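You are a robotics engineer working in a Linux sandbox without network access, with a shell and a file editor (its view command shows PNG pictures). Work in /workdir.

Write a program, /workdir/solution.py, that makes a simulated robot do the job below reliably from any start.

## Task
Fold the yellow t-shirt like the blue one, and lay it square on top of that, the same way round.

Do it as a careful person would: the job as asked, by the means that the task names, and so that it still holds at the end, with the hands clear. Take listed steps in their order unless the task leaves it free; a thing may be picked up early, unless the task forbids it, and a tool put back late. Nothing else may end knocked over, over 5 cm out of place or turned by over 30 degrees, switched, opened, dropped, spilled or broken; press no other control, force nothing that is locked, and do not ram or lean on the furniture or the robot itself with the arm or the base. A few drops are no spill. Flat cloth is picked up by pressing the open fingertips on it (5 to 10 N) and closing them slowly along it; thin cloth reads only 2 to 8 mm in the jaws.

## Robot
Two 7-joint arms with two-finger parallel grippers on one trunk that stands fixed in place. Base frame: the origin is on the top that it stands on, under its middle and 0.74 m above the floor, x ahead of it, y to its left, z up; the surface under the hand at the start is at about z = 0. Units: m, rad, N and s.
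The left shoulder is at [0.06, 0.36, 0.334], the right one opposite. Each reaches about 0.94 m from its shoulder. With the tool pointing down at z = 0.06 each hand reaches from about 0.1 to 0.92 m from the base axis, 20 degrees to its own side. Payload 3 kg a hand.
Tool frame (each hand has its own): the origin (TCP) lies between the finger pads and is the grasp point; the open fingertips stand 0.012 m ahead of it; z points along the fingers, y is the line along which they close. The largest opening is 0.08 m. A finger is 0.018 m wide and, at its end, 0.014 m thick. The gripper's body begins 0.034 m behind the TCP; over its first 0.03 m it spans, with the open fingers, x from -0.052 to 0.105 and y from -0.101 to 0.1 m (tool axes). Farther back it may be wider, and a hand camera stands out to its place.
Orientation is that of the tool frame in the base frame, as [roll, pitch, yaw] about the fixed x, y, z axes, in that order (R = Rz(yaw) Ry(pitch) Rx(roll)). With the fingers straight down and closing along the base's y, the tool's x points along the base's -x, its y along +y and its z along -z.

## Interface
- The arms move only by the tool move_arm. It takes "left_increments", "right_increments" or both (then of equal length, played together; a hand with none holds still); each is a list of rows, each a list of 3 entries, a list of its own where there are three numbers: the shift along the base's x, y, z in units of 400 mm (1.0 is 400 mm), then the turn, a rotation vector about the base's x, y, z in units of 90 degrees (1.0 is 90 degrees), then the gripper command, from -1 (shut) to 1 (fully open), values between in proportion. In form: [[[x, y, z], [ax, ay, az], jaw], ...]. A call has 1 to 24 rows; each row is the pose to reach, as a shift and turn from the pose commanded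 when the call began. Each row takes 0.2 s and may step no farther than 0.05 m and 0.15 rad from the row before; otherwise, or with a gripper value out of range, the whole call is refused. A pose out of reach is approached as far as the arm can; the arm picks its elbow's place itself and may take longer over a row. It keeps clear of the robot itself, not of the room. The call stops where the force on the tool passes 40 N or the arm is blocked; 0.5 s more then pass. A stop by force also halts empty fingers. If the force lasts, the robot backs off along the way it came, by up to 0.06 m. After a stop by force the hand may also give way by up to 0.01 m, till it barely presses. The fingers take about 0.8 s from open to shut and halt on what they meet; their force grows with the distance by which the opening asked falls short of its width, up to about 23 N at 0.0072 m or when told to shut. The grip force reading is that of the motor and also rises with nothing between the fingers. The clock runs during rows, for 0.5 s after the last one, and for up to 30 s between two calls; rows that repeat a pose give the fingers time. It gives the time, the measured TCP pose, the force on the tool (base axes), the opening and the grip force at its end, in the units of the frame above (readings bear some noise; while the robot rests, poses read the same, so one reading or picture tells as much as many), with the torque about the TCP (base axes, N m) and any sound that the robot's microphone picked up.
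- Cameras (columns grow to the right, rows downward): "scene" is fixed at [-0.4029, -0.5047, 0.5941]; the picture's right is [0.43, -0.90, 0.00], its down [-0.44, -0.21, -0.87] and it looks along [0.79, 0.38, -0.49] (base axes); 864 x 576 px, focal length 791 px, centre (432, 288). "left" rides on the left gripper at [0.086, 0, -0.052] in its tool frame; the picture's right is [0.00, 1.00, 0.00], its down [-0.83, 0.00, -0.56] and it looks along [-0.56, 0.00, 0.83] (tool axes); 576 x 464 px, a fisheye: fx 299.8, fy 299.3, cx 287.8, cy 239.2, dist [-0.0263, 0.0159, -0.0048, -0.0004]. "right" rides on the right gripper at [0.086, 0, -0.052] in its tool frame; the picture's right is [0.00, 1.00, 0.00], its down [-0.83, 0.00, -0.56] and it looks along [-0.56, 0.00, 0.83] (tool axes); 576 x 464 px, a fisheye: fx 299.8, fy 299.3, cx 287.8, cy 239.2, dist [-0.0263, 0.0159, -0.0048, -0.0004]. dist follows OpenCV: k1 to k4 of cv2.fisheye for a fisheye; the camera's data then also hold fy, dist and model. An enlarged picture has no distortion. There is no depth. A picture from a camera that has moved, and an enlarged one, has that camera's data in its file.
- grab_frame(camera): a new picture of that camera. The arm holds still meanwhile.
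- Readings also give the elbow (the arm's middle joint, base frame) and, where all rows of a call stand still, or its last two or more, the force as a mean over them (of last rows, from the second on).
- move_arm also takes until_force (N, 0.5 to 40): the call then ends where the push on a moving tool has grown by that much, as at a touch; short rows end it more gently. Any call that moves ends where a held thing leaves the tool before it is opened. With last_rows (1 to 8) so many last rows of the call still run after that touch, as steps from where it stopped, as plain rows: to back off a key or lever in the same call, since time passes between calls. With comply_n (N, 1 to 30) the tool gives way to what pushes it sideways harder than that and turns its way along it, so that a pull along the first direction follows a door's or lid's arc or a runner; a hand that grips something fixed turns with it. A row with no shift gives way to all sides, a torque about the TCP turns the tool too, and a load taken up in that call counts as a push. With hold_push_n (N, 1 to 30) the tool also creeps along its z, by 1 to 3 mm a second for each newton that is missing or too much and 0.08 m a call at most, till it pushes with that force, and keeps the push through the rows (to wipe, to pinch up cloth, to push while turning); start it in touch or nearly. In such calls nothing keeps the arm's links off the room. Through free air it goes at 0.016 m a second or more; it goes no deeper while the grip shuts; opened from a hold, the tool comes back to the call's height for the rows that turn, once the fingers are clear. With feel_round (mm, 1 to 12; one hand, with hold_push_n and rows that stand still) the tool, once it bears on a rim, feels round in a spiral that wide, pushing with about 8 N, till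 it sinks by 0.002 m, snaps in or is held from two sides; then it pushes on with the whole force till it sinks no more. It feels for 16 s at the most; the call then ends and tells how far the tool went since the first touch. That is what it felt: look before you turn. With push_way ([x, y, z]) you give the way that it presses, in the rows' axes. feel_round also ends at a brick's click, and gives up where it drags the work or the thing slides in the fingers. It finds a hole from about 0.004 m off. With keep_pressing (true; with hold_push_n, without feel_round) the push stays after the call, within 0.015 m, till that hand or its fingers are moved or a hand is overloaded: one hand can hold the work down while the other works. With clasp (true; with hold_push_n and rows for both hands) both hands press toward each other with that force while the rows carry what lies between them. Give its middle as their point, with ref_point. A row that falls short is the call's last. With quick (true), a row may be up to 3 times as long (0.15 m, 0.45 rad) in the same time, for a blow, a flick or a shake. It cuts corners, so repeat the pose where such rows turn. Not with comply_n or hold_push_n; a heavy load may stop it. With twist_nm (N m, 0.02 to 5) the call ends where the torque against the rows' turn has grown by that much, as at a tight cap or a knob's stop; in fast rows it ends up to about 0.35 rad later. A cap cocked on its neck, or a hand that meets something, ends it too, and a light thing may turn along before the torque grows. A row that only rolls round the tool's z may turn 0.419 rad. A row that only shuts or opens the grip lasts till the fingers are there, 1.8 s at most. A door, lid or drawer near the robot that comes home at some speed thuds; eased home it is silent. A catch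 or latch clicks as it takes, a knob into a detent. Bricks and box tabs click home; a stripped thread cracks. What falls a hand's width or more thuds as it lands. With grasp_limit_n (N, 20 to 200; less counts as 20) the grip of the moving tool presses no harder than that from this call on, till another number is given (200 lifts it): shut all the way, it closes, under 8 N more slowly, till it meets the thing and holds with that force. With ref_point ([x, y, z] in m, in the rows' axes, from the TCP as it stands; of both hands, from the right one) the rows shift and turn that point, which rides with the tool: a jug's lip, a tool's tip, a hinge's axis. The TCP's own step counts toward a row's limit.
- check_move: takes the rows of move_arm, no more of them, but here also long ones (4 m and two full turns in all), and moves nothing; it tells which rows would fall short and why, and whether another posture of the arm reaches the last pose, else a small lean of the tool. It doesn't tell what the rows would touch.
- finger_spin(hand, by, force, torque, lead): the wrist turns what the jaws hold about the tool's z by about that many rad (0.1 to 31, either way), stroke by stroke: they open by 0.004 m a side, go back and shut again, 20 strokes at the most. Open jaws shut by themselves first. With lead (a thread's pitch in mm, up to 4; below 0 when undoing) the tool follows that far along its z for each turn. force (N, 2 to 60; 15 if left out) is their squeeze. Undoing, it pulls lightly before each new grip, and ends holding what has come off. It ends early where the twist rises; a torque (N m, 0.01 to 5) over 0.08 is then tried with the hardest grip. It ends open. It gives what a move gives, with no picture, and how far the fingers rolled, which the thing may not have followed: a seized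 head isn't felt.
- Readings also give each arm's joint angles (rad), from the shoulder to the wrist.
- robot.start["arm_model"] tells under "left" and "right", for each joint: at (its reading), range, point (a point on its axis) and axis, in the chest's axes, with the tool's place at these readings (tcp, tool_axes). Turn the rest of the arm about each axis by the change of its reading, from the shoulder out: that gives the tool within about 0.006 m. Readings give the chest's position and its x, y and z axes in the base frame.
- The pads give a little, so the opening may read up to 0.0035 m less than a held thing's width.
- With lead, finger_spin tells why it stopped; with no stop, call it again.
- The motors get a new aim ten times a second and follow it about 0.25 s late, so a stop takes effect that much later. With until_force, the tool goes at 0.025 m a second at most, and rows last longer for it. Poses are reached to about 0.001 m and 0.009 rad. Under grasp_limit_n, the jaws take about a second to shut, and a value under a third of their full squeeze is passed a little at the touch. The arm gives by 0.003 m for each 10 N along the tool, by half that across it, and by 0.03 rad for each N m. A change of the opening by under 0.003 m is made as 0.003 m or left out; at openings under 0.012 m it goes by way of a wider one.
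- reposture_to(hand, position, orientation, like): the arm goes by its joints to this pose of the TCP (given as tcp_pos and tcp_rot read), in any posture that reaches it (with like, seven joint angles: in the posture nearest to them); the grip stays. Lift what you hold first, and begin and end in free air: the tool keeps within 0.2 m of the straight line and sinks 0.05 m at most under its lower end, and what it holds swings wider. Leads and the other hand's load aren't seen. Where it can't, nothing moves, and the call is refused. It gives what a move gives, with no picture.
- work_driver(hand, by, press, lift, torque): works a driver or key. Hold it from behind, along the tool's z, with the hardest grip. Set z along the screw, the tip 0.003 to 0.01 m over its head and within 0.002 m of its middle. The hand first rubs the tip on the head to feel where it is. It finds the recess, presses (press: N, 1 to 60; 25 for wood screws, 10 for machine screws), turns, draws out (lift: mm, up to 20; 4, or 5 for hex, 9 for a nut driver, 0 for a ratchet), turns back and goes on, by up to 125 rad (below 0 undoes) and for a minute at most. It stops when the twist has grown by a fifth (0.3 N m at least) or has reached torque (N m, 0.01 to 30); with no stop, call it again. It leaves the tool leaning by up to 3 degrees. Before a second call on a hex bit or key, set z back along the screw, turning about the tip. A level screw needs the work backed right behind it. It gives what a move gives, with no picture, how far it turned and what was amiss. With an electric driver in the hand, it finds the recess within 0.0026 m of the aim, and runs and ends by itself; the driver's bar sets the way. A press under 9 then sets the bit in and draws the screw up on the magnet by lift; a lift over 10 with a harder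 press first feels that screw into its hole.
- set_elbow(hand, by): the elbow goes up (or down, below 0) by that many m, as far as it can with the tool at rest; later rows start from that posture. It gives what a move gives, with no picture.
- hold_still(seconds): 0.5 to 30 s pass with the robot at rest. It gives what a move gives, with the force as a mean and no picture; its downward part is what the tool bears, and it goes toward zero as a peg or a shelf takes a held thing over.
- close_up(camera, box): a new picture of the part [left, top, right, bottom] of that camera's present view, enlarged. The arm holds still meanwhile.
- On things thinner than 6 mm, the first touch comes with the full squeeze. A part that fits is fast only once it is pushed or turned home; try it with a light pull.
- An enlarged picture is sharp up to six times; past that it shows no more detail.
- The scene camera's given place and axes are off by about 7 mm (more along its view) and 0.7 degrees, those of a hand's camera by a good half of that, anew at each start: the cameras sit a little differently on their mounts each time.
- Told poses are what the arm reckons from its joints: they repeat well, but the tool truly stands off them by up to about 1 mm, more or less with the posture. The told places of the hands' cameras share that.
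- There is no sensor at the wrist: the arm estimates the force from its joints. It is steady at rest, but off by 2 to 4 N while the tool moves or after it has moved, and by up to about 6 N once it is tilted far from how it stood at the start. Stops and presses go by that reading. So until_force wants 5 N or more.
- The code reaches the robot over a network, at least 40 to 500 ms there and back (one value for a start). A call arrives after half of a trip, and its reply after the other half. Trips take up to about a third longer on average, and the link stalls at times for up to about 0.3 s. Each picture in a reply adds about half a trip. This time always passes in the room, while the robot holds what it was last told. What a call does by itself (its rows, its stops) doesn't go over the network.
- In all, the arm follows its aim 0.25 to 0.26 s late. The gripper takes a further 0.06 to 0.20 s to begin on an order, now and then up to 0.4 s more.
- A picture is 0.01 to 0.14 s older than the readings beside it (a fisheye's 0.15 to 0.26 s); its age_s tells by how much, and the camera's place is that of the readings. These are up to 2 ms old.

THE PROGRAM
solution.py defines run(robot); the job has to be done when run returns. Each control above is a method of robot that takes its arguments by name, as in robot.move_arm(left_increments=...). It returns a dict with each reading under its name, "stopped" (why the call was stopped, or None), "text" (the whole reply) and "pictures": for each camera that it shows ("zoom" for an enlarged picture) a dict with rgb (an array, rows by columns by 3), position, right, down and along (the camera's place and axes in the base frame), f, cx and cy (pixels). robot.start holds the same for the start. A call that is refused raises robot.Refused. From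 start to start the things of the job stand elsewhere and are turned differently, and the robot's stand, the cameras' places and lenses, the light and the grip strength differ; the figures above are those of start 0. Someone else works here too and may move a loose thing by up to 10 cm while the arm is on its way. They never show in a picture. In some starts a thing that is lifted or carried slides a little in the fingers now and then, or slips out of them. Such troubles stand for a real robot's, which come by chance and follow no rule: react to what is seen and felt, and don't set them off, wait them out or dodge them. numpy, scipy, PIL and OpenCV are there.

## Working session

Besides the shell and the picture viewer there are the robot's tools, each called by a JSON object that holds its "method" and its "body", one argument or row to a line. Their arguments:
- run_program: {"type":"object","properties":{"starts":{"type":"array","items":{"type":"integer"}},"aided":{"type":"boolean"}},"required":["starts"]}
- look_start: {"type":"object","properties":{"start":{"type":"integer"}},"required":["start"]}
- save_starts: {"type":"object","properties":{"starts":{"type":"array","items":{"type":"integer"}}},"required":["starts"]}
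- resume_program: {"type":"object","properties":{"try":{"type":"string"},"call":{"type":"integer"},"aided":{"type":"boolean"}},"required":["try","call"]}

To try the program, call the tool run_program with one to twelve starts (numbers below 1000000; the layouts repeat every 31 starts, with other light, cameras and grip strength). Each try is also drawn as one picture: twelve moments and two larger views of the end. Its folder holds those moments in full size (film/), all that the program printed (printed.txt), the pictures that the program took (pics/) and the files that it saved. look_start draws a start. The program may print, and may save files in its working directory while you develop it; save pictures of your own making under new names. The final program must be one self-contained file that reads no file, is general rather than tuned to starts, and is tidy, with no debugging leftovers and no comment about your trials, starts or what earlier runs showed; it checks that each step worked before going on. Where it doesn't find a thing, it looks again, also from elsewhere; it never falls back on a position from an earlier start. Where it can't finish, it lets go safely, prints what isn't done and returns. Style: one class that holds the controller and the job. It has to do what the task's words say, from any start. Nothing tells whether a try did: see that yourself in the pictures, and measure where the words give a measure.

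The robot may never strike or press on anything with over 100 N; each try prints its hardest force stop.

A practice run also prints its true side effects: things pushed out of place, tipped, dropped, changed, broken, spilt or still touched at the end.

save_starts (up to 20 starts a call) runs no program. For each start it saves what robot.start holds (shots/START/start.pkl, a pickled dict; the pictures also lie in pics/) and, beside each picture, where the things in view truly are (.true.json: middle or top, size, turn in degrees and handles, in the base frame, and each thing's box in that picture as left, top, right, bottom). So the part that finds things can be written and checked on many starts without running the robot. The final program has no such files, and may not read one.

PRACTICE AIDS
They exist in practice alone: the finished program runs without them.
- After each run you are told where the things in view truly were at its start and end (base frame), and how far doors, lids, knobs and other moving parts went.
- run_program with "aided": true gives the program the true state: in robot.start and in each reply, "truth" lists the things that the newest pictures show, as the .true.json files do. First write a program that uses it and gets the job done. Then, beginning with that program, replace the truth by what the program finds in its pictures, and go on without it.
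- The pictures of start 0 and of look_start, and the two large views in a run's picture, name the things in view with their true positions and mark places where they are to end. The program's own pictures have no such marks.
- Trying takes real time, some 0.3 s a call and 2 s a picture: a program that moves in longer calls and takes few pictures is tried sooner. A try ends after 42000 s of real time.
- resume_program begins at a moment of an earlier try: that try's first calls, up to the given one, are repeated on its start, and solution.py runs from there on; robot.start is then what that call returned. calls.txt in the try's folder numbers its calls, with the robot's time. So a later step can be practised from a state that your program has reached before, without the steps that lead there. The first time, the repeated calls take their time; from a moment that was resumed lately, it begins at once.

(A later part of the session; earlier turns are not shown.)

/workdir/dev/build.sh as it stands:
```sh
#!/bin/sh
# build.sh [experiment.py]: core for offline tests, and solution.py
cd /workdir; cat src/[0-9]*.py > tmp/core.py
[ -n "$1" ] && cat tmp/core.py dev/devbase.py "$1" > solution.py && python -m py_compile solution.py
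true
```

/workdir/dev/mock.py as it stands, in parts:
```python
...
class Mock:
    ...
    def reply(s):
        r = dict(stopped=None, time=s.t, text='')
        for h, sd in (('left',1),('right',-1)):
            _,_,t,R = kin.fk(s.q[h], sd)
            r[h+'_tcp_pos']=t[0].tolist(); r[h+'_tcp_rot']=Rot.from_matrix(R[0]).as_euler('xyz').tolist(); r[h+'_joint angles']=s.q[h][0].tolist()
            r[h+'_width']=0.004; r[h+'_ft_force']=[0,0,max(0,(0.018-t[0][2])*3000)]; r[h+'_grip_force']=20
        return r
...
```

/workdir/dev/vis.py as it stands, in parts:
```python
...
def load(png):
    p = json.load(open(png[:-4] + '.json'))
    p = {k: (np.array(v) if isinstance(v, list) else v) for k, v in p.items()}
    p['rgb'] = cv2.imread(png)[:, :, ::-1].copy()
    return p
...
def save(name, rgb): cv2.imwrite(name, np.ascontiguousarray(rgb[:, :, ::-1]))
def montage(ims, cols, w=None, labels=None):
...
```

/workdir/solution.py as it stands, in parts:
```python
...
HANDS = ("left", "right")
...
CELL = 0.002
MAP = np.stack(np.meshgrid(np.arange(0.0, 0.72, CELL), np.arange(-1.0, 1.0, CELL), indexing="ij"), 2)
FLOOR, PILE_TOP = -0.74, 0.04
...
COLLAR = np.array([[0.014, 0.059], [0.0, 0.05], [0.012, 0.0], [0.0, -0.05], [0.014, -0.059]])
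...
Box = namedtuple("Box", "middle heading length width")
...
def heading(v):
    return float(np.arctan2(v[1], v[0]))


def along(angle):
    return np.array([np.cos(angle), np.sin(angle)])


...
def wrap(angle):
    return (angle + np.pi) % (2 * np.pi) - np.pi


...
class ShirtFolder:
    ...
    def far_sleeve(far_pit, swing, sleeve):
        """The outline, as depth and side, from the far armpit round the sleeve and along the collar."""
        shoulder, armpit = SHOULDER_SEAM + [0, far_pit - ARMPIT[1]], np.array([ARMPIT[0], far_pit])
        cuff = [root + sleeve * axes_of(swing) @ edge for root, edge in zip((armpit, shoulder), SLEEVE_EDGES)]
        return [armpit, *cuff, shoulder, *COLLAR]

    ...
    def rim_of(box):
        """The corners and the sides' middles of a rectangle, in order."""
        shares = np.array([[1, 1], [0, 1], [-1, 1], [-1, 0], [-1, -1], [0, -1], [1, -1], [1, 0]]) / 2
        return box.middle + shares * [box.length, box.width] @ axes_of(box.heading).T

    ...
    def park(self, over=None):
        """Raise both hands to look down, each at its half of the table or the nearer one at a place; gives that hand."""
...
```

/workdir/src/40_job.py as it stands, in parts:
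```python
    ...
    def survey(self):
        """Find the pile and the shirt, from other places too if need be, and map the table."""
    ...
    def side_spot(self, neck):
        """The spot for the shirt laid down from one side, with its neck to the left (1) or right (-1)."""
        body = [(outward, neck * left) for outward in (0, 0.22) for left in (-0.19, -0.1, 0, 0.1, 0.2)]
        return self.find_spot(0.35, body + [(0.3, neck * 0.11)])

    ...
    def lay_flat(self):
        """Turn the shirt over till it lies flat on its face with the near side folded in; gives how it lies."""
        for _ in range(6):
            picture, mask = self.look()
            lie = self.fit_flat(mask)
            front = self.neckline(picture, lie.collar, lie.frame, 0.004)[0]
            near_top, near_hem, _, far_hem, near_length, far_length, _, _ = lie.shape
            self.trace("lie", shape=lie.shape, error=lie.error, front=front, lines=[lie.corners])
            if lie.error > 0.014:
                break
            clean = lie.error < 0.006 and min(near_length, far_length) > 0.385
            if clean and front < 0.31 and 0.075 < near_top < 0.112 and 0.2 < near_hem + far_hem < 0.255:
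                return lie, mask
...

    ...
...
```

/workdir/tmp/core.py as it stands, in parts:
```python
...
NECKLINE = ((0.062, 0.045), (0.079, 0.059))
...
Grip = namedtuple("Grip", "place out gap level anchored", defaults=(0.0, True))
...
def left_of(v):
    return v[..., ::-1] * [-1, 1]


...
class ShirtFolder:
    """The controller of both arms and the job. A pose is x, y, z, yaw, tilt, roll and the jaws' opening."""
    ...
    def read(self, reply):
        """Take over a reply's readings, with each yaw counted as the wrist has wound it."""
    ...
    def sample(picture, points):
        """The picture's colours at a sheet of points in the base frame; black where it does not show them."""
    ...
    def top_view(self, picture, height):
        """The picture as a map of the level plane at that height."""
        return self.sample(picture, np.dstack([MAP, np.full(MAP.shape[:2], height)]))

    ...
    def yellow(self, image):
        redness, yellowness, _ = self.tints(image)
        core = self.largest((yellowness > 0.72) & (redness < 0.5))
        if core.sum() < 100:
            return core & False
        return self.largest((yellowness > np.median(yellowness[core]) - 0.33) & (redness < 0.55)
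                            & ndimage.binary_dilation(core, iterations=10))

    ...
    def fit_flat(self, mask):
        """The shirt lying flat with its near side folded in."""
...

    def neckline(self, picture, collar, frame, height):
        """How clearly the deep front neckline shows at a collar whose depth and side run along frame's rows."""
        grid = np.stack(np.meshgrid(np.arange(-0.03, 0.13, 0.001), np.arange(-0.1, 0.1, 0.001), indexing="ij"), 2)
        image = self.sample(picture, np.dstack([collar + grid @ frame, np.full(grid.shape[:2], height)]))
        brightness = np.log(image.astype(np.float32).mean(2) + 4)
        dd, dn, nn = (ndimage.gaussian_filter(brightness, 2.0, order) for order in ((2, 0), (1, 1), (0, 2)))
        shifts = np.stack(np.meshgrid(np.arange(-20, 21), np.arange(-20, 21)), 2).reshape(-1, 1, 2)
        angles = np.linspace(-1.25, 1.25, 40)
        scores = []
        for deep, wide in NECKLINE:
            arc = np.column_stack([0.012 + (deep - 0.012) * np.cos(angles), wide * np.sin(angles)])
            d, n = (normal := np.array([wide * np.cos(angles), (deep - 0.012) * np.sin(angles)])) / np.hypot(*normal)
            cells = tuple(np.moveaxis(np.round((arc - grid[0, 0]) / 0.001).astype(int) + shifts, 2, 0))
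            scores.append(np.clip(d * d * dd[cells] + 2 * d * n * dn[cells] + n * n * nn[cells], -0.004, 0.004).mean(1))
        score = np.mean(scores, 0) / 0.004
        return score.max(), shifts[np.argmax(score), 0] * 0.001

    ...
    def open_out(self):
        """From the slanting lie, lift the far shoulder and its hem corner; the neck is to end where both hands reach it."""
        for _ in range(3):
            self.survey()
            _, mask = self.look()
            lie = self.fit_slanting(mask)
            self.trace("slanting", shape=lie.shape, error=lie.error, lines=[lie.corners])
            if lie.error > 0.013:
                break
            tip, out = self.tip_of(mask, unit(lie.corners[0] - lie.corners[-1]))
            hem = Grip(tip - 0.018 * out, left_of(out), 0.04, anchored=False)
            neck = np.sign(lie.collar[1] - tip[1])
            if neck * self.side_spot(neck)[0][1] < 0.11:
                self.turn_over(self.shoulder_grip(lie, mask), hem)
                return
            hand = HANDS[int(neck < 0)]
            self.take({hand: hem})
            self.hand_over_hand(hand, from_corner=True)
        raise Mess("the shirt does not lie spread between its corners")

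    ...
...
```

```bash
                return lie, mask
            shoulder, out = self.shoulder_grip(lie, mask), unit(lie.corners[1] - lie.corners[0])
            corner = self.corner_near(mask, lie.corners[1], out + lie.frame[0])
            hem = self.within(mask, corner - 0.048 * out - 0.014 * lie.frame[0], 0.011)
            span = np.clip(np.linalg.norm(shoulder.place - hem), 0.345, 0.36) + 0.005 if clean else None
            self.trace("grips", points=[shoulder.place, hem])
            self.turn_over(shoulder, Grip(hem, out, 0.04, anchored=False), span)
        raise Mess("the shirt does not come to lie flat")

    # ------------------------------------------------------------------ folding

    def fold_side(self):
        """With the shirt flat on its face, fold the far hem corner and sleeve in to the blue shirt's width."""
        lie, mask = self.lay_flat()
        down = unit(lie.corners[0] - lie.corners[-1])
        out = left_of(down) * np.sign(lie.frame[1] @ left_of(down))
        top = lie.collar + [0.03, np.clip(WIDTHS[0] - lie.shape[0], 0.085, 0.1)] @ lie.frame
        crease = unit(lie.corners[0] + WIDTHS[1] * out - top)
        out = unit(out - (out @ crease) * crease)
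        corner = self.corner_near(mask, lie.corners[1], out + down)
        pair = [Grip(self.within(mask, lie.corners[4], 0.016), out, 0.032),
                Grip(self.within(mask, corner - 0.009 * out - 0.014 * down, 0.006), out, 0.032)]
        grips, way = dict(zip(HANDS, sorted(pair, key=lambda grip: -grip.place[1]))), {}
        for h, grip in grips.items():
            held = grip.place - grip.gap / 2 * out
            radius = (held - top) @ out
            height = 0.028 if grip is pair[0] else 0.022
            way[h] = [(*(held - (radius * (1 - c) + 0.006 * (c < 0)) * out), height + s * max(radius, 0.02), 0.0)
                      for c, s in ((0.55, 0.55), (0.0, 0.9), (-0.65, 0.55), (-1.0, 0.0))]
        self.trace("fold", points=[g.place for g in pair], lines=[[top, top + 0.4 * crease]])
        self.follow(self.take(grips, way, [HOLDING] * 4), 0.025)
        self.let_fall(grips, -out)
        self.collar = heading(-down)

    def tuck_in(self):
        """Fold in what still sticks out at the strip's sides; gives the strip and its patch."""
        for _ in range(4):
            _, mask = self.look(0.006)
            strip = self.fit_box(mask, self.collar)
            rim, across = self.outline(mask), along(strip.heading + np.pi / 2)
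            aside = (rim - strip.middle) @ across
            tip, over = rim[np.argmax(np.abs(aside))], np.abs(aside).max() - strip.width / 2
            self.trace("strip", box=np.hstack(strip), over=over, lines=[self.rim_of(strip)])
            if not (0.38 < strip.length < 0.45 and 0.155 < strip.width < 0.21):
                break
            if over < 0.015:
                return strip, mask
            out = across * np.sign((tip - strip.middle) @ across)
            grip = Grip(self.within(mask, tip - 0.011 * out, 0.008), out, 0.032)
            held = grip.place - 0.016 * out
            travel = (held - strip.middle) @ out - strip.width / 2 + np.clip(1.7 * over, 0.04, 0.09)
            way = [(*(held - share * travel * out), 0.033 + rise * travel, 0.0)
                   for share, rise in ((0.15, 0.2), (0.45, 0.35), (0.8, 0.2), (1.0, 0.0))]
            hands = sorted(HANDS, key=lambda h: self.reach(h, held) + 0.1 * abs(held[1] - self.shoulder(h)[1]))
            route = self.first_clear(lambda h: self.take({h: grip}, {h: way}, [HOLDING] * 4), hands)
            self.follow(route, 0.025)
            self.let_fall(route, -out)
        raise Mess("the shirt's sides are not folded in neatly")

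    def fold_in_half(self):
        """Carry the strip's shoulders over to its hem, having drawn it in till both hands reach that far."""
        strip, mask = self.tuck_in()
        out = along(strip.heading)
        across = left_of(out) * np.sign(-out[1])
        depth, side = MAP[mask] @ out, MAP[mask] @ across
        last, first = np.percentile(depth, [1, 99.8])
        lines = np.percentile(side[np.abs(depth - first + 0.06) < 0.015], [1, 99]) + [0.02, -0.02]
        shoulders = [depth[np.abs(side - line) < 0.006].max() for line in lines]
        hem_ends = np.percentile(side[depth < last + 0.05], [1, 99])
        pull = max(-(last * out + lines[0] * across)[1] * np.sign(out[1]) - 0.31, 0.0)
        fold = (first + last) / 2 + pull - 0.009

        def take(hands):
            grips, way = {}, {}
            for h, line, shoulder in zip(hands, lines, shoulders):
                grips[h] = Grip((shoulder - 0.012) * out + line * across, out, 0.036, 0.002)
                held = shoulder - 0.028
                radius = held + pull - fold
                stations = [(held + 0.3 * pull - 0.015 - fold, 0.075, 0), (radius - 0.03, 0.11, 0)]
                stations += [(c * radius, 0.03 + s * radius, (1 - c) / 2)
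                             for c, s in ((0.35, 0.72), (-0.1, 0.86), (-0.55, 0.58), (-0.9, 0.2), (-1.0, 0.0))]
                way[h] = [(*((fold + ahead) * out + (line + share * (hem_ends.mean() - lines.mean())) * across), height, 0.0)
                          for ahead, height, share in stations]
            self.trace("half", pull=pull, length=first - last, lines=[], points=[g.place for g in grips.values()])
            return self.take(grips, way, [HOLDING] * 7)

        near = HANDS[int(strip.middle[1] < 0)]
        route = self.first_clear(take, ((OTHER[near], near), (near, OTHER[near])))
        self.follow({h: poses[:4] for h, poses in route.items()}, 0.03)
        hem = (last + pull) * out + hem_ends.mean() * across
        shift = self.hem_shift(next(iter(route)), hem, out, np.ptp(hem_ends))
        for poses in route.values():
            poses[4:, :2] += np.outer([0.6, 1, 1], shift)
        self.follow({h: poses[4:] for h, poses in route.items()}, 0.025)
        self.let_fall(route, -out)
        self.shirt_at, self.collar = hem + 0.1 * out, heading(-out)

    def hem_shift(self, hand, hem, out, width):
        """How far the middle of the strip's hem lies from where it is expected."""
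        view = self.top_view(self.photo(hand), 0.004)
        ahead, aside = ((MAP[self.yellow(view)] - hem) @ axes_of(heading(out))).T
        near = (np.abs(ahead) < 0.09) & (np.abs(aside) < 0.14)
        if near.sum() < 300:
            return np.zeros(2)
        end = np.percentile(ahead[near], 3)
        sides = np.percentile(aside[near & (ahead < end + 0.05)], [1, 99])
        shift = np.clip([end, sides.mean() * (abs(np.ptp(sides) - width) < 0.02)], -0.04, 0.04)
        self.trace("hem", view=view, end=end, sides=sides, width=width, points=[hem, hem + axes_of(heading(out)) @ shift])
        return axes_of(heading(out)) @ shift

    # ----------------------------------------------------------------- stacking

    def inspect(self, level):
        """The folded shirt and its patch, having seen that it is neat and shows its collar."""
        picture, mask = self.look(level + 0.012)
        box = self.fit_box(mask, self.collar)
        self.collar = box.heading
        frame = -axes_of(box.heading).T
        front, offset = self.neckline(picture, box.middle - (box.length / 2 + 0.008) * frame[0], frame, level + 0.018)
        over, fill = self.beyond(box, self.outline(mask)).max(), mask.sum() * CELL ** 2 / (box.length * box.width)
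        self.trace("packet", box=np.hstack(box), front=front, offset=offset, over=over, fill=fill, lines=[self.rim_of(box), self.rim_of(self.pile)])
        if not (0.17 < box.length < 0.26 and 0.15 < box.width < 0.23 and over < 0.04):
            raise Mess("the shirt is not folded neatly")
        return box, mask

    def stages(self, box):
        """Places beside the pile, the best first, for the folded shirt to lie with a corner of its fold toward the pile."""
        found = []
        for side, bearing in product((1, -1), np.arange(0, 2 * np.pi, 0.06)):
            corner, way = np.array([-box.length, side * box.width]) / 2, along(bearing)
            ray = self.pile.middle - np.outer(np.arange(0.1, 0.3, 0.004), way)
            start = ray[np.argmax(self.beyond(self.pile, ray) > 0.05)]
            stage = box._replace(middle=start - np.linalg.norm(corner) * way, heading=bearing - heading(corner))
            turn = wrap(stage.heading - box.heading)
            rims = np.vstack([self.rim_of(box._replace(middle=box.middle + share * (stage.middle - box.middle),
                                                       heading=box.heading + share * turn)) for share in (0.4, 0.7, 1)])
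            cost = 0.1 * abs(wrap(stage.heading - self.pile.heading)) + 3 * max(0, 0.03 - self.room_at(rims).min())
            cost += 2 * np.max([0, 0.06 - rims[:, 0].min(), rims[:, 0].max() - self.table[0],
                                self.table[1] - rims[:, 1].min(), rims[:, 1].max() - self.table[2]])
            cost += 0.5 * min(self.reach(h, stage.middle) for h in HANDS) + 2 * max(0, 0.2 - np.linalg.norm(stage.middle))
            cost += 0.5 * min(self.reach(h, start) + self.reach(h, self.pile.middle + 0.11 * way) for h in HANDS)
            found.append((cost, stage))
        found.sort(key=lambda option: option[0])
        self.trace("stages", best=np.array([[c, *s.middle, wrap(s.heading - self.pile.heading)] for c, s in found[:1]]))
        return [stage for _, stage in found[:24:4]]

    def climbing(self, box, action, mask=None):
        """Plan or begin, by that action, the pull that takes the folded shirt onto the pile by its nearest corner."""
        corner = min(self.rim_of(box)[2:5:2], key=lambda point: np.linalg.norm(point - self.pile.middle))
        out = unit(corner - box.middle)
        tip = corner - 0.008 * out if mask is None else self.corner_near(mask, corner, out)
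        grip = Grip(tip - 0.014 * out, out, 0.04, 0.003)
        held, onward = grip.place - 0.017 * out, unit(self.pile.middle - tip)
        end = self.pile.middle + (np.linalg.norm(held - box.middle) + 0.003) * onward
        turn = wrap(heading(onward) - heading(out))
        way = [(*(held + 0.012 * onward), 0.06, 0), (*(held + 0.055 * onward), 0.085, turn),
               (*self.pile.middle, 0.078, turn), (*end, 0.066, turn)]
        hands = sorted(HANDS, key=lambda h: self.reach(h, held) + self.reach(h, end))
        return self.first_clear(lambda h: action({h: grip}, {h: way}, [HOLDING] * 4), hands), onward

    def stack(self):
        """Slide the folded shirt up to the pile and draw it on, corner first."""
        self.survey()
        box, mask = self.inspect(0.0)

        def bring(stage):
            self.climbing(stage, self.approach)
            self.slide(box, stage, 0.003, 7.0)
            return stage

        for _ in range(3):
            stage = self.first_clear(bring, self.stages(box))
            self.collar = stage.heading
            self.pile = self.find_pile(self.close_look(self.pile.middle)) or self.pile
            box, mask = self.inspect(0.0)
            self.trace("staged", pile=np.hstack(self.pile), off=box.middle - stage.middle, turn=wrap(box.heading - stage.heading))
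            gap = self.beyond(self.pile, self.rim_of(box)).min()
            if np.linalg.norm(box.middle - stage.middle) < 0.04 and abs(wrap(box.heading - stage.heading)) < 0.25 and gap > 0.025:
                route, onward = self.climbing(box, self.take, mask)
                self.follow(route, 0.022)
                self.let_fall(route, onward)
                self.shirt_at = self.pile.middle
                return
        raise Trouble("the shirt does not come to lie beside the pile")

    def square_up(self):
        """Slide and turn the shirt on the pile till their edges agree."""
        for _ in range(5):
            box, _ = self.inspect(PILE_TOP)
            shift, turn = self.pile.middle - box.middle, wrap(self.pile.heading - box.heading)
            self.trace("square", shift=shift, turn=turn)
            if np.linalg.norm(shift) > 0.09:
                raise Mess("the shirt is not on the pile")
            if np.linalg.norm(shift) < 0.009 and abs(turn) < 0.07:
                return
            self.slide(box, box._replace(middle=box.middle + shift + np.clip(0.6 * shift, -0.008, 0.008),
                                         heading=box.heading + turn + np.clip(turn, -0.2, 0.2)), PILE_TOP + 0.006, 4.5)
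            self.collar = box.heading + 0.8 * turn
        raise Trouble("the shirt does not lie square on the pile")

    # ------------------------------------------------------------------ the job

    def work(self, rounds=4):
        """Go through the steps; one that fails is tried again, and a shirt out of shape is begun anew."""
        steps = (self.shake_out, self.open_out, self.fold_side, self.fold_in_half, self.stack, self.square_up)
        done = failures = 0
        while done < len(steps):
            try:
                steps[done]()
                done, failures = done + 1, 0
            except (Trouble, self.robot.Refused) as trouble:
                self.trace("state", "TROUBLE", steps[done].__name__, trouble)
                self.let_go()
                failures += 1
                if isinstance(trouble, Mess) or failures > 2:
                    rounds -= 1
                    if not rounds:
                        print(f"Not done: the yellow shirt is not folded and laid on the blue one ({trouble}).")
                        return
                    done = failures = 0
        print("Done: the yellow shirt lies folded on the blue one.")
E
cat > dev/e12.py <<'E'


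def run(robot):
    x = Dev(robot)
    x.work(2)
E
python - <<'E'
p='/workdir/dev/devbase.py'; s=open(p).read()
s=s.replace("""        self.hem_in, self.hem_gap = [(0.046, 0.04), (0.04, 0.06), (0.044, 0.08)][self.S % 3]
""","")
s=s.replace("""            self.shot_y = self.shirt_at[1]
            self.photo(things.pop('hand'))
        if view is not None and words[0] != 'look' or len(pts) or len(lines):""","""            self.photo(things.pop('hand'))
            return
        if words[0] == 'view':
            self.shot_y = self.shirt_at[1]
            return
        if words[0] in ('tip', 'hem'):
            self.shot_y = pts[0][1]
        if words[0] == 'stages':
            self.late = True
        if words[0] in ('spot', 'pile', 'floor', 'fits') and not getattr(self, 'verbose', False):
            return
        if view is not None or len(pts) or len(lines):""")
s=s.replace("""        if words[0] == 'hanging':
            self.photo('scene')
""","")
s=s.replace("""                self.trace(f'<{hand}>', t.get('own_corners'),""","""                if t.get('own_corners') == getattr(self, 'last_corners', None):
                    continue
                self.last_corners = t.get('own_corners')
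                c = np.array(t['own_corners']); a, b = c[1] - c[0], np.array(t['neck']) - c[0]
                self.trace(f'<{hand}>', 'cross', round(a[0] * b[1] - a[1] * b[0], 3), t.get('own_corners'),""")
open(p,'w').write(s)
E
dev/build.sh dev/e12.py; cat > tmp/t1.py <<'E'
import sys; sys.path[:0]=['/workdir/tmp','/workdir/dev']
import core, vis, glob, numpy as np, cv2, pickle
from core import *
np.set_printoptions(precision=3,suppress=True,linewidth=200)
class R: start=pickle.load(open('/workdir/shots/17/start.pkl','rb'))
x=ShirtFolder(R); ims=[]; labs=[]
x.trace=lambda *w,**k: print('   ',w,k)
for d in sorted(glob.glob('/workdir/runs/012_start*')):
    zs=sorted(glob.glob(d+'/pics/*zoom.png'))
    for i,z in enumerate(zs[1:]):
        p=vis.load(z); view=x.top_view(p,0.004); m=x.yellow(view)
        if not m.any(): continue
        lie=x.fit_slanting(m) if i==0 else x.fit_flat(m)
        fr=x.neckline(p,lie.collar,lie.frame,0.004)
        print(z[14:],lie.shape,round(lie.error,4),fr)
        im=np.ascontiguousarray(view[::-1,::-1]); px=lambda p:(int((MAP[0,-1,1]-p[1])/CELL),int((MAP[-1,0,0]-p[0])/CELL))
        cv2.polylines(im,[np.array([px(c) for c in lie.corners])],True,(0,255,255),1)
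        c=px(MAP[m].mean(0))[0]; ims.append(im[60:-60,max(c-170,0):c+170]); labs.append(f'{d[22:]} {i} e{lie.error*1e3:.1f} f{fr[0]:.2f}')
vis.save('/workdir/tmp/m.png',vis.montage(ims,4,400,labs))
E
python tmp/t1.py
```

```text
    ('fits',) {'costs': array([3.907, 1.659])}
012_start16/pics/048_zoom.png [ 0.369  0.185  0.077 -0.235  0.183  1.106] 0.0054 (np.float64(0.645605776149091), array([-0.01, -0.02]))
    ('fits',) {'costs': array([4.425, 2.016])}
012_start16/pics/070_zoom.png [0.117 0.171 0.127 0.079 0.334 0.255 0.014 0.039] 0.0082 (np.float64(0.1205305366032054), array([0.013, 0.   ]))
    ('fits',) {'costs': array([3.964, 1.542])}
012_start17/pics/046_zoom.png [ 0.401  0.163  0.062 -0.226  0.005  1.148] 0.0056 (np.float64(0.6786391213897485), array([-0.007, -0.013]))
    ('fits',) {'costs': array([2.57 , 0.913])}
012_start17/pics/068_zoom.png [0.056 0.206 0.118 0.071 0.362 0.437 0.065 0.985] 0.0034 (np.float64(0.16094830181827885), array([0.011, 0.017]))
    ('fits',) {'costs': array([1.488, 0.642])}
012_start17/pics/083_zoom.png [ 0.093  0.059  0.156  0.178  0.43   0.419 -0.586  0.667] 0.0026 (np.float64(0.3810923601083416), array([-0.016,  0.011]))
    ('fits',) {'costs': array([1.786, 0.59 ])}
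012_start17/pics/098_zoom.png [ 0.082  0.122  0.138  0.119  0.422  0.429 -0.069  0.466] 0.0027 (np.float64(0.18064877582232428), array([ 0.02 , -0.011]))
    ('fits',) {'costs': array([2.041, 1.123])}
012_start17/pics/111_zoom.png [ 0.075  0.086  0.144  0.158  0.424  0.425 -0.221  0.524] 0.0043 (np.float64(0.3716778086592761), array([-0.014,  0.007]))
    ('fits',) {'costs': array([4.978, 1.476])}
012_start30/pics/064_zoom.png [ 0.354  0.2    0.115 -0.219  0.14   1.252] 0.0053 (np.float64(0.6875269855817508), array([-0.008, -0.001]))
    ('fits',) {'costs': array([5.419, 3.232])}
012_start30/pics/088_zoom.png [0.033 0.182 0.142 0.098 0.397 0.282 0.001 0.872] 0.0101 (np.float64(0.18283186880890873), array([0.011, 0.018]))
    ('fits',) {'costs': array([4.896, 2.126])}
012_start5/pics/049_zoom.png [ 0.385  0.189  0.109 -0.258  0.167  1.172] 0.007 (np.float64(0.6140344221825962), array([-0.007, -0.014]))
    ('fits',) {'costs': array([4.266, 2.244])}
012_start5/pics/073_zoom.png [0.089 0.194 0.118 0.036 0.35  0.343 0.148 0.489] 0.0099 (np.float64(0.23299405008696833), array([ 0.007, -0.002]))
    ('fits',) {'costs': array([1.235, 0.899])}
012_start5/pics/088_zoom.png [ 0.092  0.112  0.162  0.117  0.373  0.418 -0.203  0.154] 0.0036 (np.float64(0.7433800256141524), array([-0.011,  0.005]))
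    ('fits',) {'costs': array([1.833, 0.711])}
012_start5/pics/104_zoom.png [ 0.082  0.076  0.164  0.148  0.421  0.426 -0.434  0.438] 0.0029 (np.float64(0.22410632059214314), array([0.006, 0.001]))
    ('fits',) {'costs': array([1.588, 0.646])}
012_start5/pics/118_zoom.png [ 0.069  0.095  0.165  0.144  0.423  0.431 -0.281  0.211] 0.003 (np.float64(0.37402416394041366), array([-0.013,  0.009]))
    ('fits',) {'costs': array([2.306, 2.27 ])}
012_start9/pics/062_zoom.png [ 0.39   0.144  0.037 -0.252 -1.18   0.453] 0.0071 (np.float64(0.11546638556167016), array([-0.004, -0.013]))
```

View /workdir/tmp/m.png

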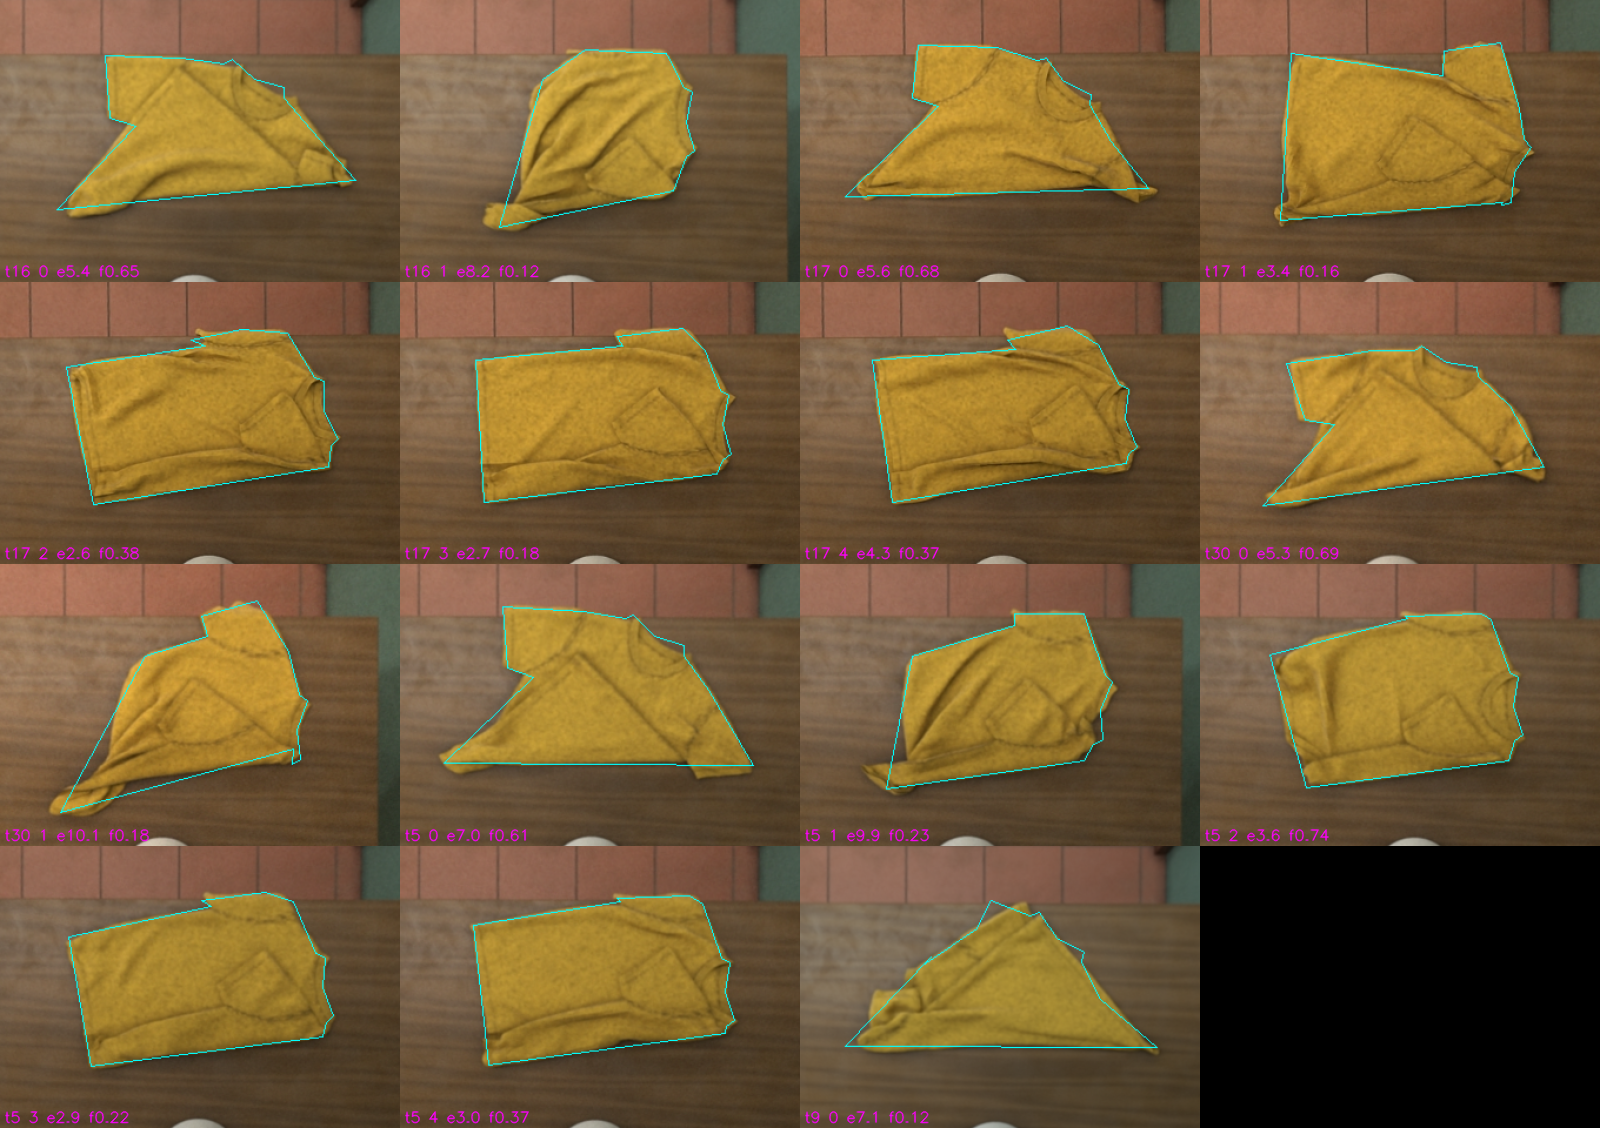

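```bash
cd /workdir && python - <<'E'
def sub(path, old, new):
    s=open(path).read(); assert s.count(old)==1, (path, old[:50], s.count(old)); open(path,'w').write(s.replace(old,new))
sub('src/25_shirt.py','def neckline(self, picture, collar, frame, height):','def neckline(self, picture, collar, frame, height, arc=(-1.25, 1.25)):')
sub('src/25_shirt.py','np.linspace(-1.25, 1.25, 40)','np.linspace(*arc, 40)')
sub('src/25_shirt.py','''            arc = np.column_stack''','''            line = np.column_stack''')
sub('src/25_shirt.py','(arc - grid[0, 0])','(line - grid[0, 0])')
sub('src/40_job.py','if lie.error > 0.013:','if lie.error > 0.012 or abs(lie.shape[4]) > 0.6 or lie.shape[5] < 0.6:')
sub('src/40_job.py','''hem = Grip(tip - 0.018 * out, left_of(out), 0.04, anchored=False)''','''hem = Grip(tip - 0.013 * out, left_of(out), 0.04, anchored=False)''')
E
dev/build.sh dev/e12.py; cat > tmp/t2.py <<'E'
import sys; sys.path[:0]=['/workdir/tmp','/workdir/dev']
import core, vis, glob, numpy as np, cv2, pickle
from core import *
np.set_printoptions(precision=3,suppress=True,linewidth=200)
class R: start=pickle.load(open('/workdir/shots/17/start.pkl','rb'))
x=ShirtFolder(R); ims=[]; labs=[]
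for d in sorted(glob.glob('/workdir/runs/012_start*')):
    zs=sorted(glob.glob(d+'/pics/*zoom.png'))
    for i,z in enumerate(zs[2:]):
        p=vis.load(z); view=x.top_view(p,0.004); m=x.yellow(view)
        if not m.any(): continue
        lie=x.fit_flat(m)
        fr=[x.neckline(p,lie.collar,lie.frame,0.004,a)[0] for a in ((-1.25,1.25),(-.3,1.4),(0,1.4),(.3,1.45))]
        print(z[14:],np.array(fr))
        grid=np.stack(np.meshgrid(np.arange(-0.03,0.13,0.0007),np.arange(-0.1,0.1,0.0007),indexing='ij'),2)
        im=x.sample(p,np.dstack([lie.collar+grid@lie.frame,np.full(grid.shape[:2],.004)]))
        for deep,wide in NECKLINE:
            for a in np.linspace(-1.5,1.5,9): cv2.circle(im,(int((wide*np.sin(a)+.1)/.0007),int((0.012+(deep-.012)*np.cos(a)+.03)/.0007)),1,(0,0,255),-1)
        ims.append(im); labs.append(f'{d[22:]} {i}')
vis.save('/workdir/tmp/m.png',vis.montage(ims,5,None,labs))
E
python tmp/t2.py
```

```text
012_start16/pics/070_zoom.png [0.121 0.302 0.322 0.393]
012_start17/pics/068_zoom.png [0.161 0.31  0.332 0.415]
012_start17/pics/083_zoom.png [0.381 0.687 0.733 0.908]
012_start17/pics/098_zoom.png [0.181 0.297 0.302 0.431]
012_start17/pics/111_zoom.png [0.372 0.545 0.717 0.867]
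012_start30/pics/088_zoom.png [0.183 0.31  0.34  0.391]
012_start5/pics/073_zoom.png [0.233 0.295 0.308 0.258]
012_start5/pics/088_zoom.png [0.743 0.954 0.978 0.992]
012_start5/pics/104_zoom.png [0.224 0.228 0.378 0.386]
012_start5/pics/118_zoom.png [0.374 0.616 0.799 0.955]
```

View /workdir/tmp/m.png

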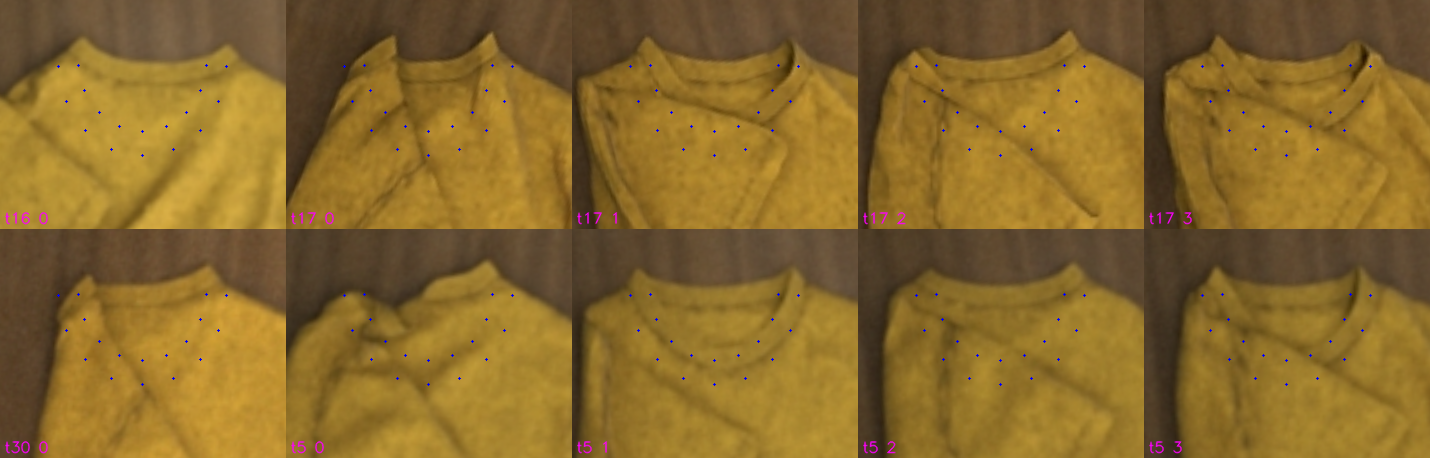

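```bash
cd /workdir && python - <<'E'
def sub(path, old, new):
    s=open(path).read(); assert s.count(old)==1, (path, old[:50], s.count(old)); open(path,'w').write(s.replace(old,new))
sub('src/40_job.py','front = self.neckline(picture, lie.collar, lie.frame, 0.004)[0]','front = self.neckline(picture, lie.collar, lie.frame, 0.004, (0.3, 1.45))[0]')
sub('src/40_job.py','front < 0.31','front < 0.62')
E
dev/build.sh dev/e12.py; cat > dev/dryall.py <<'E'
"""kinematic dry run of the late stages on every layout with synthetic masks"""
import sys, os, time; sys.path[:0]=['/workdir/dev','/workdir']
import numpy as np, cv2
import solution as so; from mock import Mock
from solution import *
def poly(c):
    m=np.zeros(MAP.shape[:2],np.uint8); cv2.fillPoly(m,[np.round(((np.array(c)-MAP[0,0])/CELL)[:,::-1]).astype(np.int32)],1); return m>0
class S(Dev):
    def shot(s,*a,**k): pass
    def look(s,height=0):
        s.park(MAP[s.mask].mean(0)); s.shirt_at=MAP[s.mask].mean(0); s.view=None; return None,s.mask
    def neckline(s,*a): return 0.1,np.zeros(2)
    def hem_shift(s,*a): return np.zeros(2)
    def slide(s,box,goal,level,push):
        super().slide(box,goal,level,push); s.mask=poly(s.rim_of(goal))
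    def ease(s,route,st,rounds):
        r=super().ease(route,st,rounds)
        return r
    def follow(s,route,step=0.045):
        for p in route.values():
            low=p[p[:,2]<0.12]
            if len(low): s.tilt=max(getattr(s,'tilt',0),np.abs(low[:,4:6]).max())
        super().follow(route,step)
    def plan(s,*a,**k):
        try: return super().plan(*a,**k)
        except NoWay: s.noway+=1; raise
    def trace(s,*w,**k):
        if w[0]=='plan' and k['worst']<=.02: s.worst=max(s.worst,k['worst'])
        if w[0]=='stages': s.note+=f" st{np.round(k['best'][0],2).tolist()}"
        if w[0]=='half': s.note+=f" pull{k['pull']:.2f}"
        k.pop('view',None); super().trace(*w,**k)
only=os.environ.get('ONLY','')
for n in map(int,sys.argv[1:]):
    d=f'/workdir/tmp/dry_start{n}'; os.makedirs(d,exist_ok=True); os.chdir(d)
    if os.path.exists('log.txt'): os.remove('log.txt')
    x=S(Mock(n)); x.noway=x.worst=0; x.note=''; x.survey()
    necks=[k for k in (1,-1) if k*x.side_spot(k)[0][1]<0.11]
    line=f'{n:2d} pile {np.round(np.hstack(x.pile)[:3],2).tolist()} far {x.table[0]:.2f} necks {necks}'
    neck=(necks or [1])[0]; (mid,ang)=x.side_spot(neck); line+=f' spot {np.round([*mid,ang],2).tolist()}'
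    out=along(ang); down=-neck*left_of(out); fr=np.array([down,out]); collar=mid-0.22*down+0.1*out
    flat=np.array([(0.42,-.095),(0.42,.138),*x.far_sleeve(.138,0,1),(0.028,-.095)])
    x.mask=poly(collar+flat@fr)&(MAP[...,0]<x.table[0]+.015)
    def step(name,f):
        global line
        x.noway=x.worst=x.tilt=0; x.note=''; t=time.time()
        if only and name not in only: return True
        try: f(); ok=''
        except Trouble as e: ok=' FAIL '+str(e)
        line+=f"\n     {name}{x.note} worst {x.worst*1e3:.0f} tilt {x.tilt:.2f} noway {x.noway} {time.time()-t:.0f}s{ok}" if (ok or x.noway or x.worst>.009 or x.tilt>.55 or name=='stack') else ''
        x.opening={h:.04 for h in HANDS}; x.read(x.robot.reply())
        return not ok
    step('side',x.fold_side)
    x.collar=heading(-down)
    x.mask=poly(collar+np.array([(0.42,-.09),(0.42,.09),(.028,.092),*COLLAR,(.028,-.095)])@fr)
    step('half',x.fold_in_half)
    if only and 'half' not in only: x.shirt_at=collar+.31*down; x.shirt_at[1]=np.clip(x.shirt_at[1],-.21,.21); x.collar=heading(down)
    x.mask=poly(x.rim_of(Box(x.shirt_at,x.collar,.215,.185)))
    step('stack',x.stack)
    x.collar=x.collar if abs(wrap(x.collar-x.pile.heading))<1 else x.pile.heading+.3
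    x.mask=poly(x.rim_of(Box(x.pile.middle+[.01,.01],x.collar,.215,.185)))
    def sq():
        box,_=x.inspect(PILE_TOP); t=wrap(x.pile.heading-box.heading); x.slide(box,x.pile._replace(heading=x.pile.heading+np.clip(t,-.2,.2)),.046,4.5); x.park()
    step('square',sq)
    print(line,flush=True)
E
(python dev/dryall.py $(seq 0 2 30) > tmp/a.txt 2>&1 & python dev/dryall.py $(seq 1 2 30) > tmp/b.txt 2>&1; wait); cat tmp/a.txt tmp/b.txt
```

```text
 0 pile [0.22, -0.6, 0.07] far 0.65 necks [1, -1] spot [0.29, -0.08, 0.3]
     half pull0.00 worst 8 tilt 0.56 noway 0 2s
     stack st[0.01, 0.47, -0.36, -0.03] worst 18 tilt 0.39 noway 1 2s
 2 pile [0.3, 0.3, 2.61] far 0.51 necks [1] spot [0.24, -0.38, 0.1]
     stack st[0.13, 0.2, 0.04, 1.02] worst 2 tilt 0.41 noway 0 1s
     square worst 0 tilt 0.00 noway 3 0s FAIL no clear way for the arms
 4 pile [0.3, 0.25, -2.75] far 0.51 necks [1] spot [0.24, -0.38, 0.1]
     stack st[0.02, 0.22, -0.06, 0.21] worst 1 tilt 0.29 noway 0 1s
 6 pile [0.21, -0.15, 0.61] far 0.66 necks [-1] spot [0.27, 0.39, -0.2]
     stack st[0.04, 0.28, 0.18, 0.04] worst 1 tilt 0.42 noway 0 1s
 8 pile [0.26, 0.12, -2.92] far 0.51 necks [1] spot [0.24, -0.38, 0.1]
     stack st[0.06, 0.21, -0.17, 0.45] worst 1 tilt 0.38 noway 0 2s
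10 pile [0.16, -0.59, 0.04] far 0.66 necks [1] spot [0.27, -0.39, 0.2]
     half pull0.27 worst 6 tilt 0.75 noway 0 3s
     stack st[0.05, 0.41, -0.35, 0.01] worst 2 tilt 0.49 noway 0 2s
12 pile [0.32, -0.51, 0.56] far 0.66 necks [1, -1] spot [0.3, -0.07, 0.3]
     side worst 18 tilt 0.22 noway 0 2s
     half pull0.00 worst 3 tilt 0.74 noway 0 1s
     stack st[0.01, 0.43, -0.18, -0.03] worst 1 tilt 0.38 noway 0 2s
14 pile [0.28, -0.24, 0.17] far 0.66 necks [-1] spot [0.27, 0.39, -0.2]
     half pull0.27 worst 2 tilt 0.67 noway 0 2s
     stack st[0.05, 0.48, 0.03, 0.07] worst 1 tilt 0.37 noway 0 1s
16 pile [0.32, 0.32, 3.14] far 0.51 necks [1] spot [0.24, -0.38, 0.1]
     stack st[0.08, 0.2, 0.06, 0.43] worst 3 tilt 0.38 noway 0 1s
18 pile [0.35, 0.23, -3.01] far 0.51 necks [1] spot [0.23, -0.35, 0.2]
     stack st[0.04, 0.22, -0.05, 0.3] worst 2 tilt 0.41 noway 0 2s
20 pile [0.25, -0.5, 0.31] far 0.66 necks [1, -1] spot [0.3, -0.07, 0.3]
     half pull0.00 worst 6 tilt 0.89 noway 0 2s
     stack st[0.05, 0.44, -0.21, -0.03] worst 2 tilt 0.49 noway 0 2s
22 pile [0.28, 0.23, 3.04] far 0.51 necks [1] spot [0.22, -0.35, 0.2]
     stack st[0.08, 0.21, -0.04, 0.71] worst 1 tilt 0.53 noway 0 1s
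24 pile [0.3, 0.18, -2.59] far 0.52 necks [1] spot [0.23, -0.35, 0.2]
     half pull0.23 worst 10 tilt 0.53 noway 0 2s
     stack st[0.0, 0.2, -0.15, -0.0] worst 0 tilt 0.50 noway 0 1s
26 pile [0.31, -0.33, 0.31] far 0.66 necks [1, -1] spot [0.29, 0.08, -0.3]
     stack st[0.04, 0.46, -0.03, 0.1] worst 3 tilt 0.52 noway 0 2s
     square worst 6 tilt 0.00 noway 0 0s FAIL a hand fell short of its way
28 pile [0.28, -0.54, -0.23] far 0.66 necks [1, -1] spot [0.3, -0.07, 0.3]
     side worst 7 tilt 0.23 noway 1 2s
     half pull0.00 worst 5 tilt 0.65 noway 0 2s
     stack st[0.04, 0.54, -0.35, 0.15] worst 2 tilt 0.36 noway 0 1s
30 pile [0.36, 0.3, -2.96] far 0.51 necks [1] spot [0.24, -0.38, 0.1]
     stack st[0.03, 0.21, 0.02, 0.19] worst 1 tilt 0.32 noway 0 1s
 1 pile [0.28, 0.13, -3.0] far 0.52 necks [1] spot [0.23, -0.35, 0.2]
     half pull0.23 worst 12 tilt 0.45 noway 0 3s
     stack st[0.06, 0.21, -0.15, 0.47] worst 1 tilt 0.50 noway 0 1s
 3 pile [0.34, 0.12, 3.07] far 0.51 necks [1] spot [0.24, -0.38, 0.1]
     stack st[0.06, 0.2, -0.14, 0.44] worst 1 tilt 0.47 noway 0 1s
 5 pile [0.31, 0.24, 3.0] far 0.51 necks [1] spot [0.24, -0.38, 0.1]
     stack st[0.07, 0.22, -0.03, 0.69] worst 1 tilt 0.35 noway 0 1s
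 7 pile [0.33, 0.23, -3.05] far 0.51 necks [1] spot [0.22, -0.35, 0.2]
     half pull0.23 worst 9 tilt 0.45 noway 0 2s
     stack st[0.04, 0.22, -0.04, 0.39] worst 0 tilt 0.45 noway 0 1s
 9 pile [0.36, 0.29, -3.01] far 0.51 necks [1] spot [0.22, -0.35, 0.2]
     half pull0.23 worst 9 tilt 0.46 noway 0 3s
     stack st[0.03, 0.21, 0.02, 0.23] worst 1 tilt 0.46 noway 0 2s
11 pile [0.29, -0.46, -0.54] far 0.65 necks [1, -1] spot [0.29, -0.08, 0.3]
     side worst 14 tilt 0.20 noway 0 2s
     half pull0.00 worst 15 tilt 1.26 noway 0 2s
     stack st[0.1, 0.53, -0.29, 0.46] worst 1 tilt 0.51 noway 0 1s
13 pile [0.3, -0.22, -0.13] far 0.66 necks [-1] spot [0.22, 0.36, -0.1]
     stack st[0.05, 0.55, -0.01, 0.12] worst 1 tilt 0.39 noway 0 2s
15 pile [0.29, 0.21, 2.8] far 0.52 necks [1] spot [0.23, -0.35, 0.2]
     half pull0.23 worst 10 tilt 0.46 noway 0 2s
     stack st[0.1, 0.22, -0.06, 0.95] worst 2 tilt 0.44 noway 0 1s
17 pile [0.32, 0.31, -2.95] far 0.51 necks [1] spot [0.24, -0.38, 0.1]
     half pull0.26 worst 3 tilt 0.58 noway 0 2s
     stack st[0.06, 0.21, 0.03, 0.3] worst 1 tilt 0.51 noway 0 2s
     square worst 0 tilt 0.00 noway 3 0s FAIL no clear way for the arms
19 pile [0.19, -0.15, 0.46] far 0.60 necks [-1] spot [0.21, 0.36, -0.1]
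     half pull0.24 pull0.24 worst 19 tilt 0.58 noway 1 4s
     stack st[0.05, 0.32, 0.17, 0.01] worst 3 tilt 0.55 noway 0 2s
21 pile [0.22, 0.16, 3.09] far 0.51 necks [1] spot [0.24, -0.38, 0.1]
     stack st[0.13, 0.2, -0.12, 0.84] worst 1 tilt 0.41 noway 0 1s
23 pile [0.25, 0.17, 2.7] far 0.51 necks [1] spot [0.24, -0.38, 0.1]
     stack st[0.13, 0.21, -0.12, 1.18] worst 1 tilt 0.38 noway 0 1s
25 pile [0.22, 0.17, 2.61] far 0.47 necks [1] spot [0.2, -0.41, 0.1]
     half pull0.29 worst 2 tilt 0.67 noway 0 2s
     stack st[0.17, 0.22, -0.13, 1.38] worst 5 tilt 0.44 noway 1 1s
27 pile [0.28, 0.18, 3.09] far 0.51 necks [1] spot [0.24, -0.38, 0.1]
     half pull0.26 worst 3 tilt 0.55 noway 0 2s
     stack st[0.08, 0.21, -0.09, 0.66] worst 1 tilt 0.59 noway 0 1s
29 pile [0.23, 0.07, 2.59] far 0.51 necks [1] spot [0.24, -0.38, 0.1]
     stack st[0.15, 0.29, 0.35, -0.52] worst 4 tilt 0.52 noway 0 1s
```

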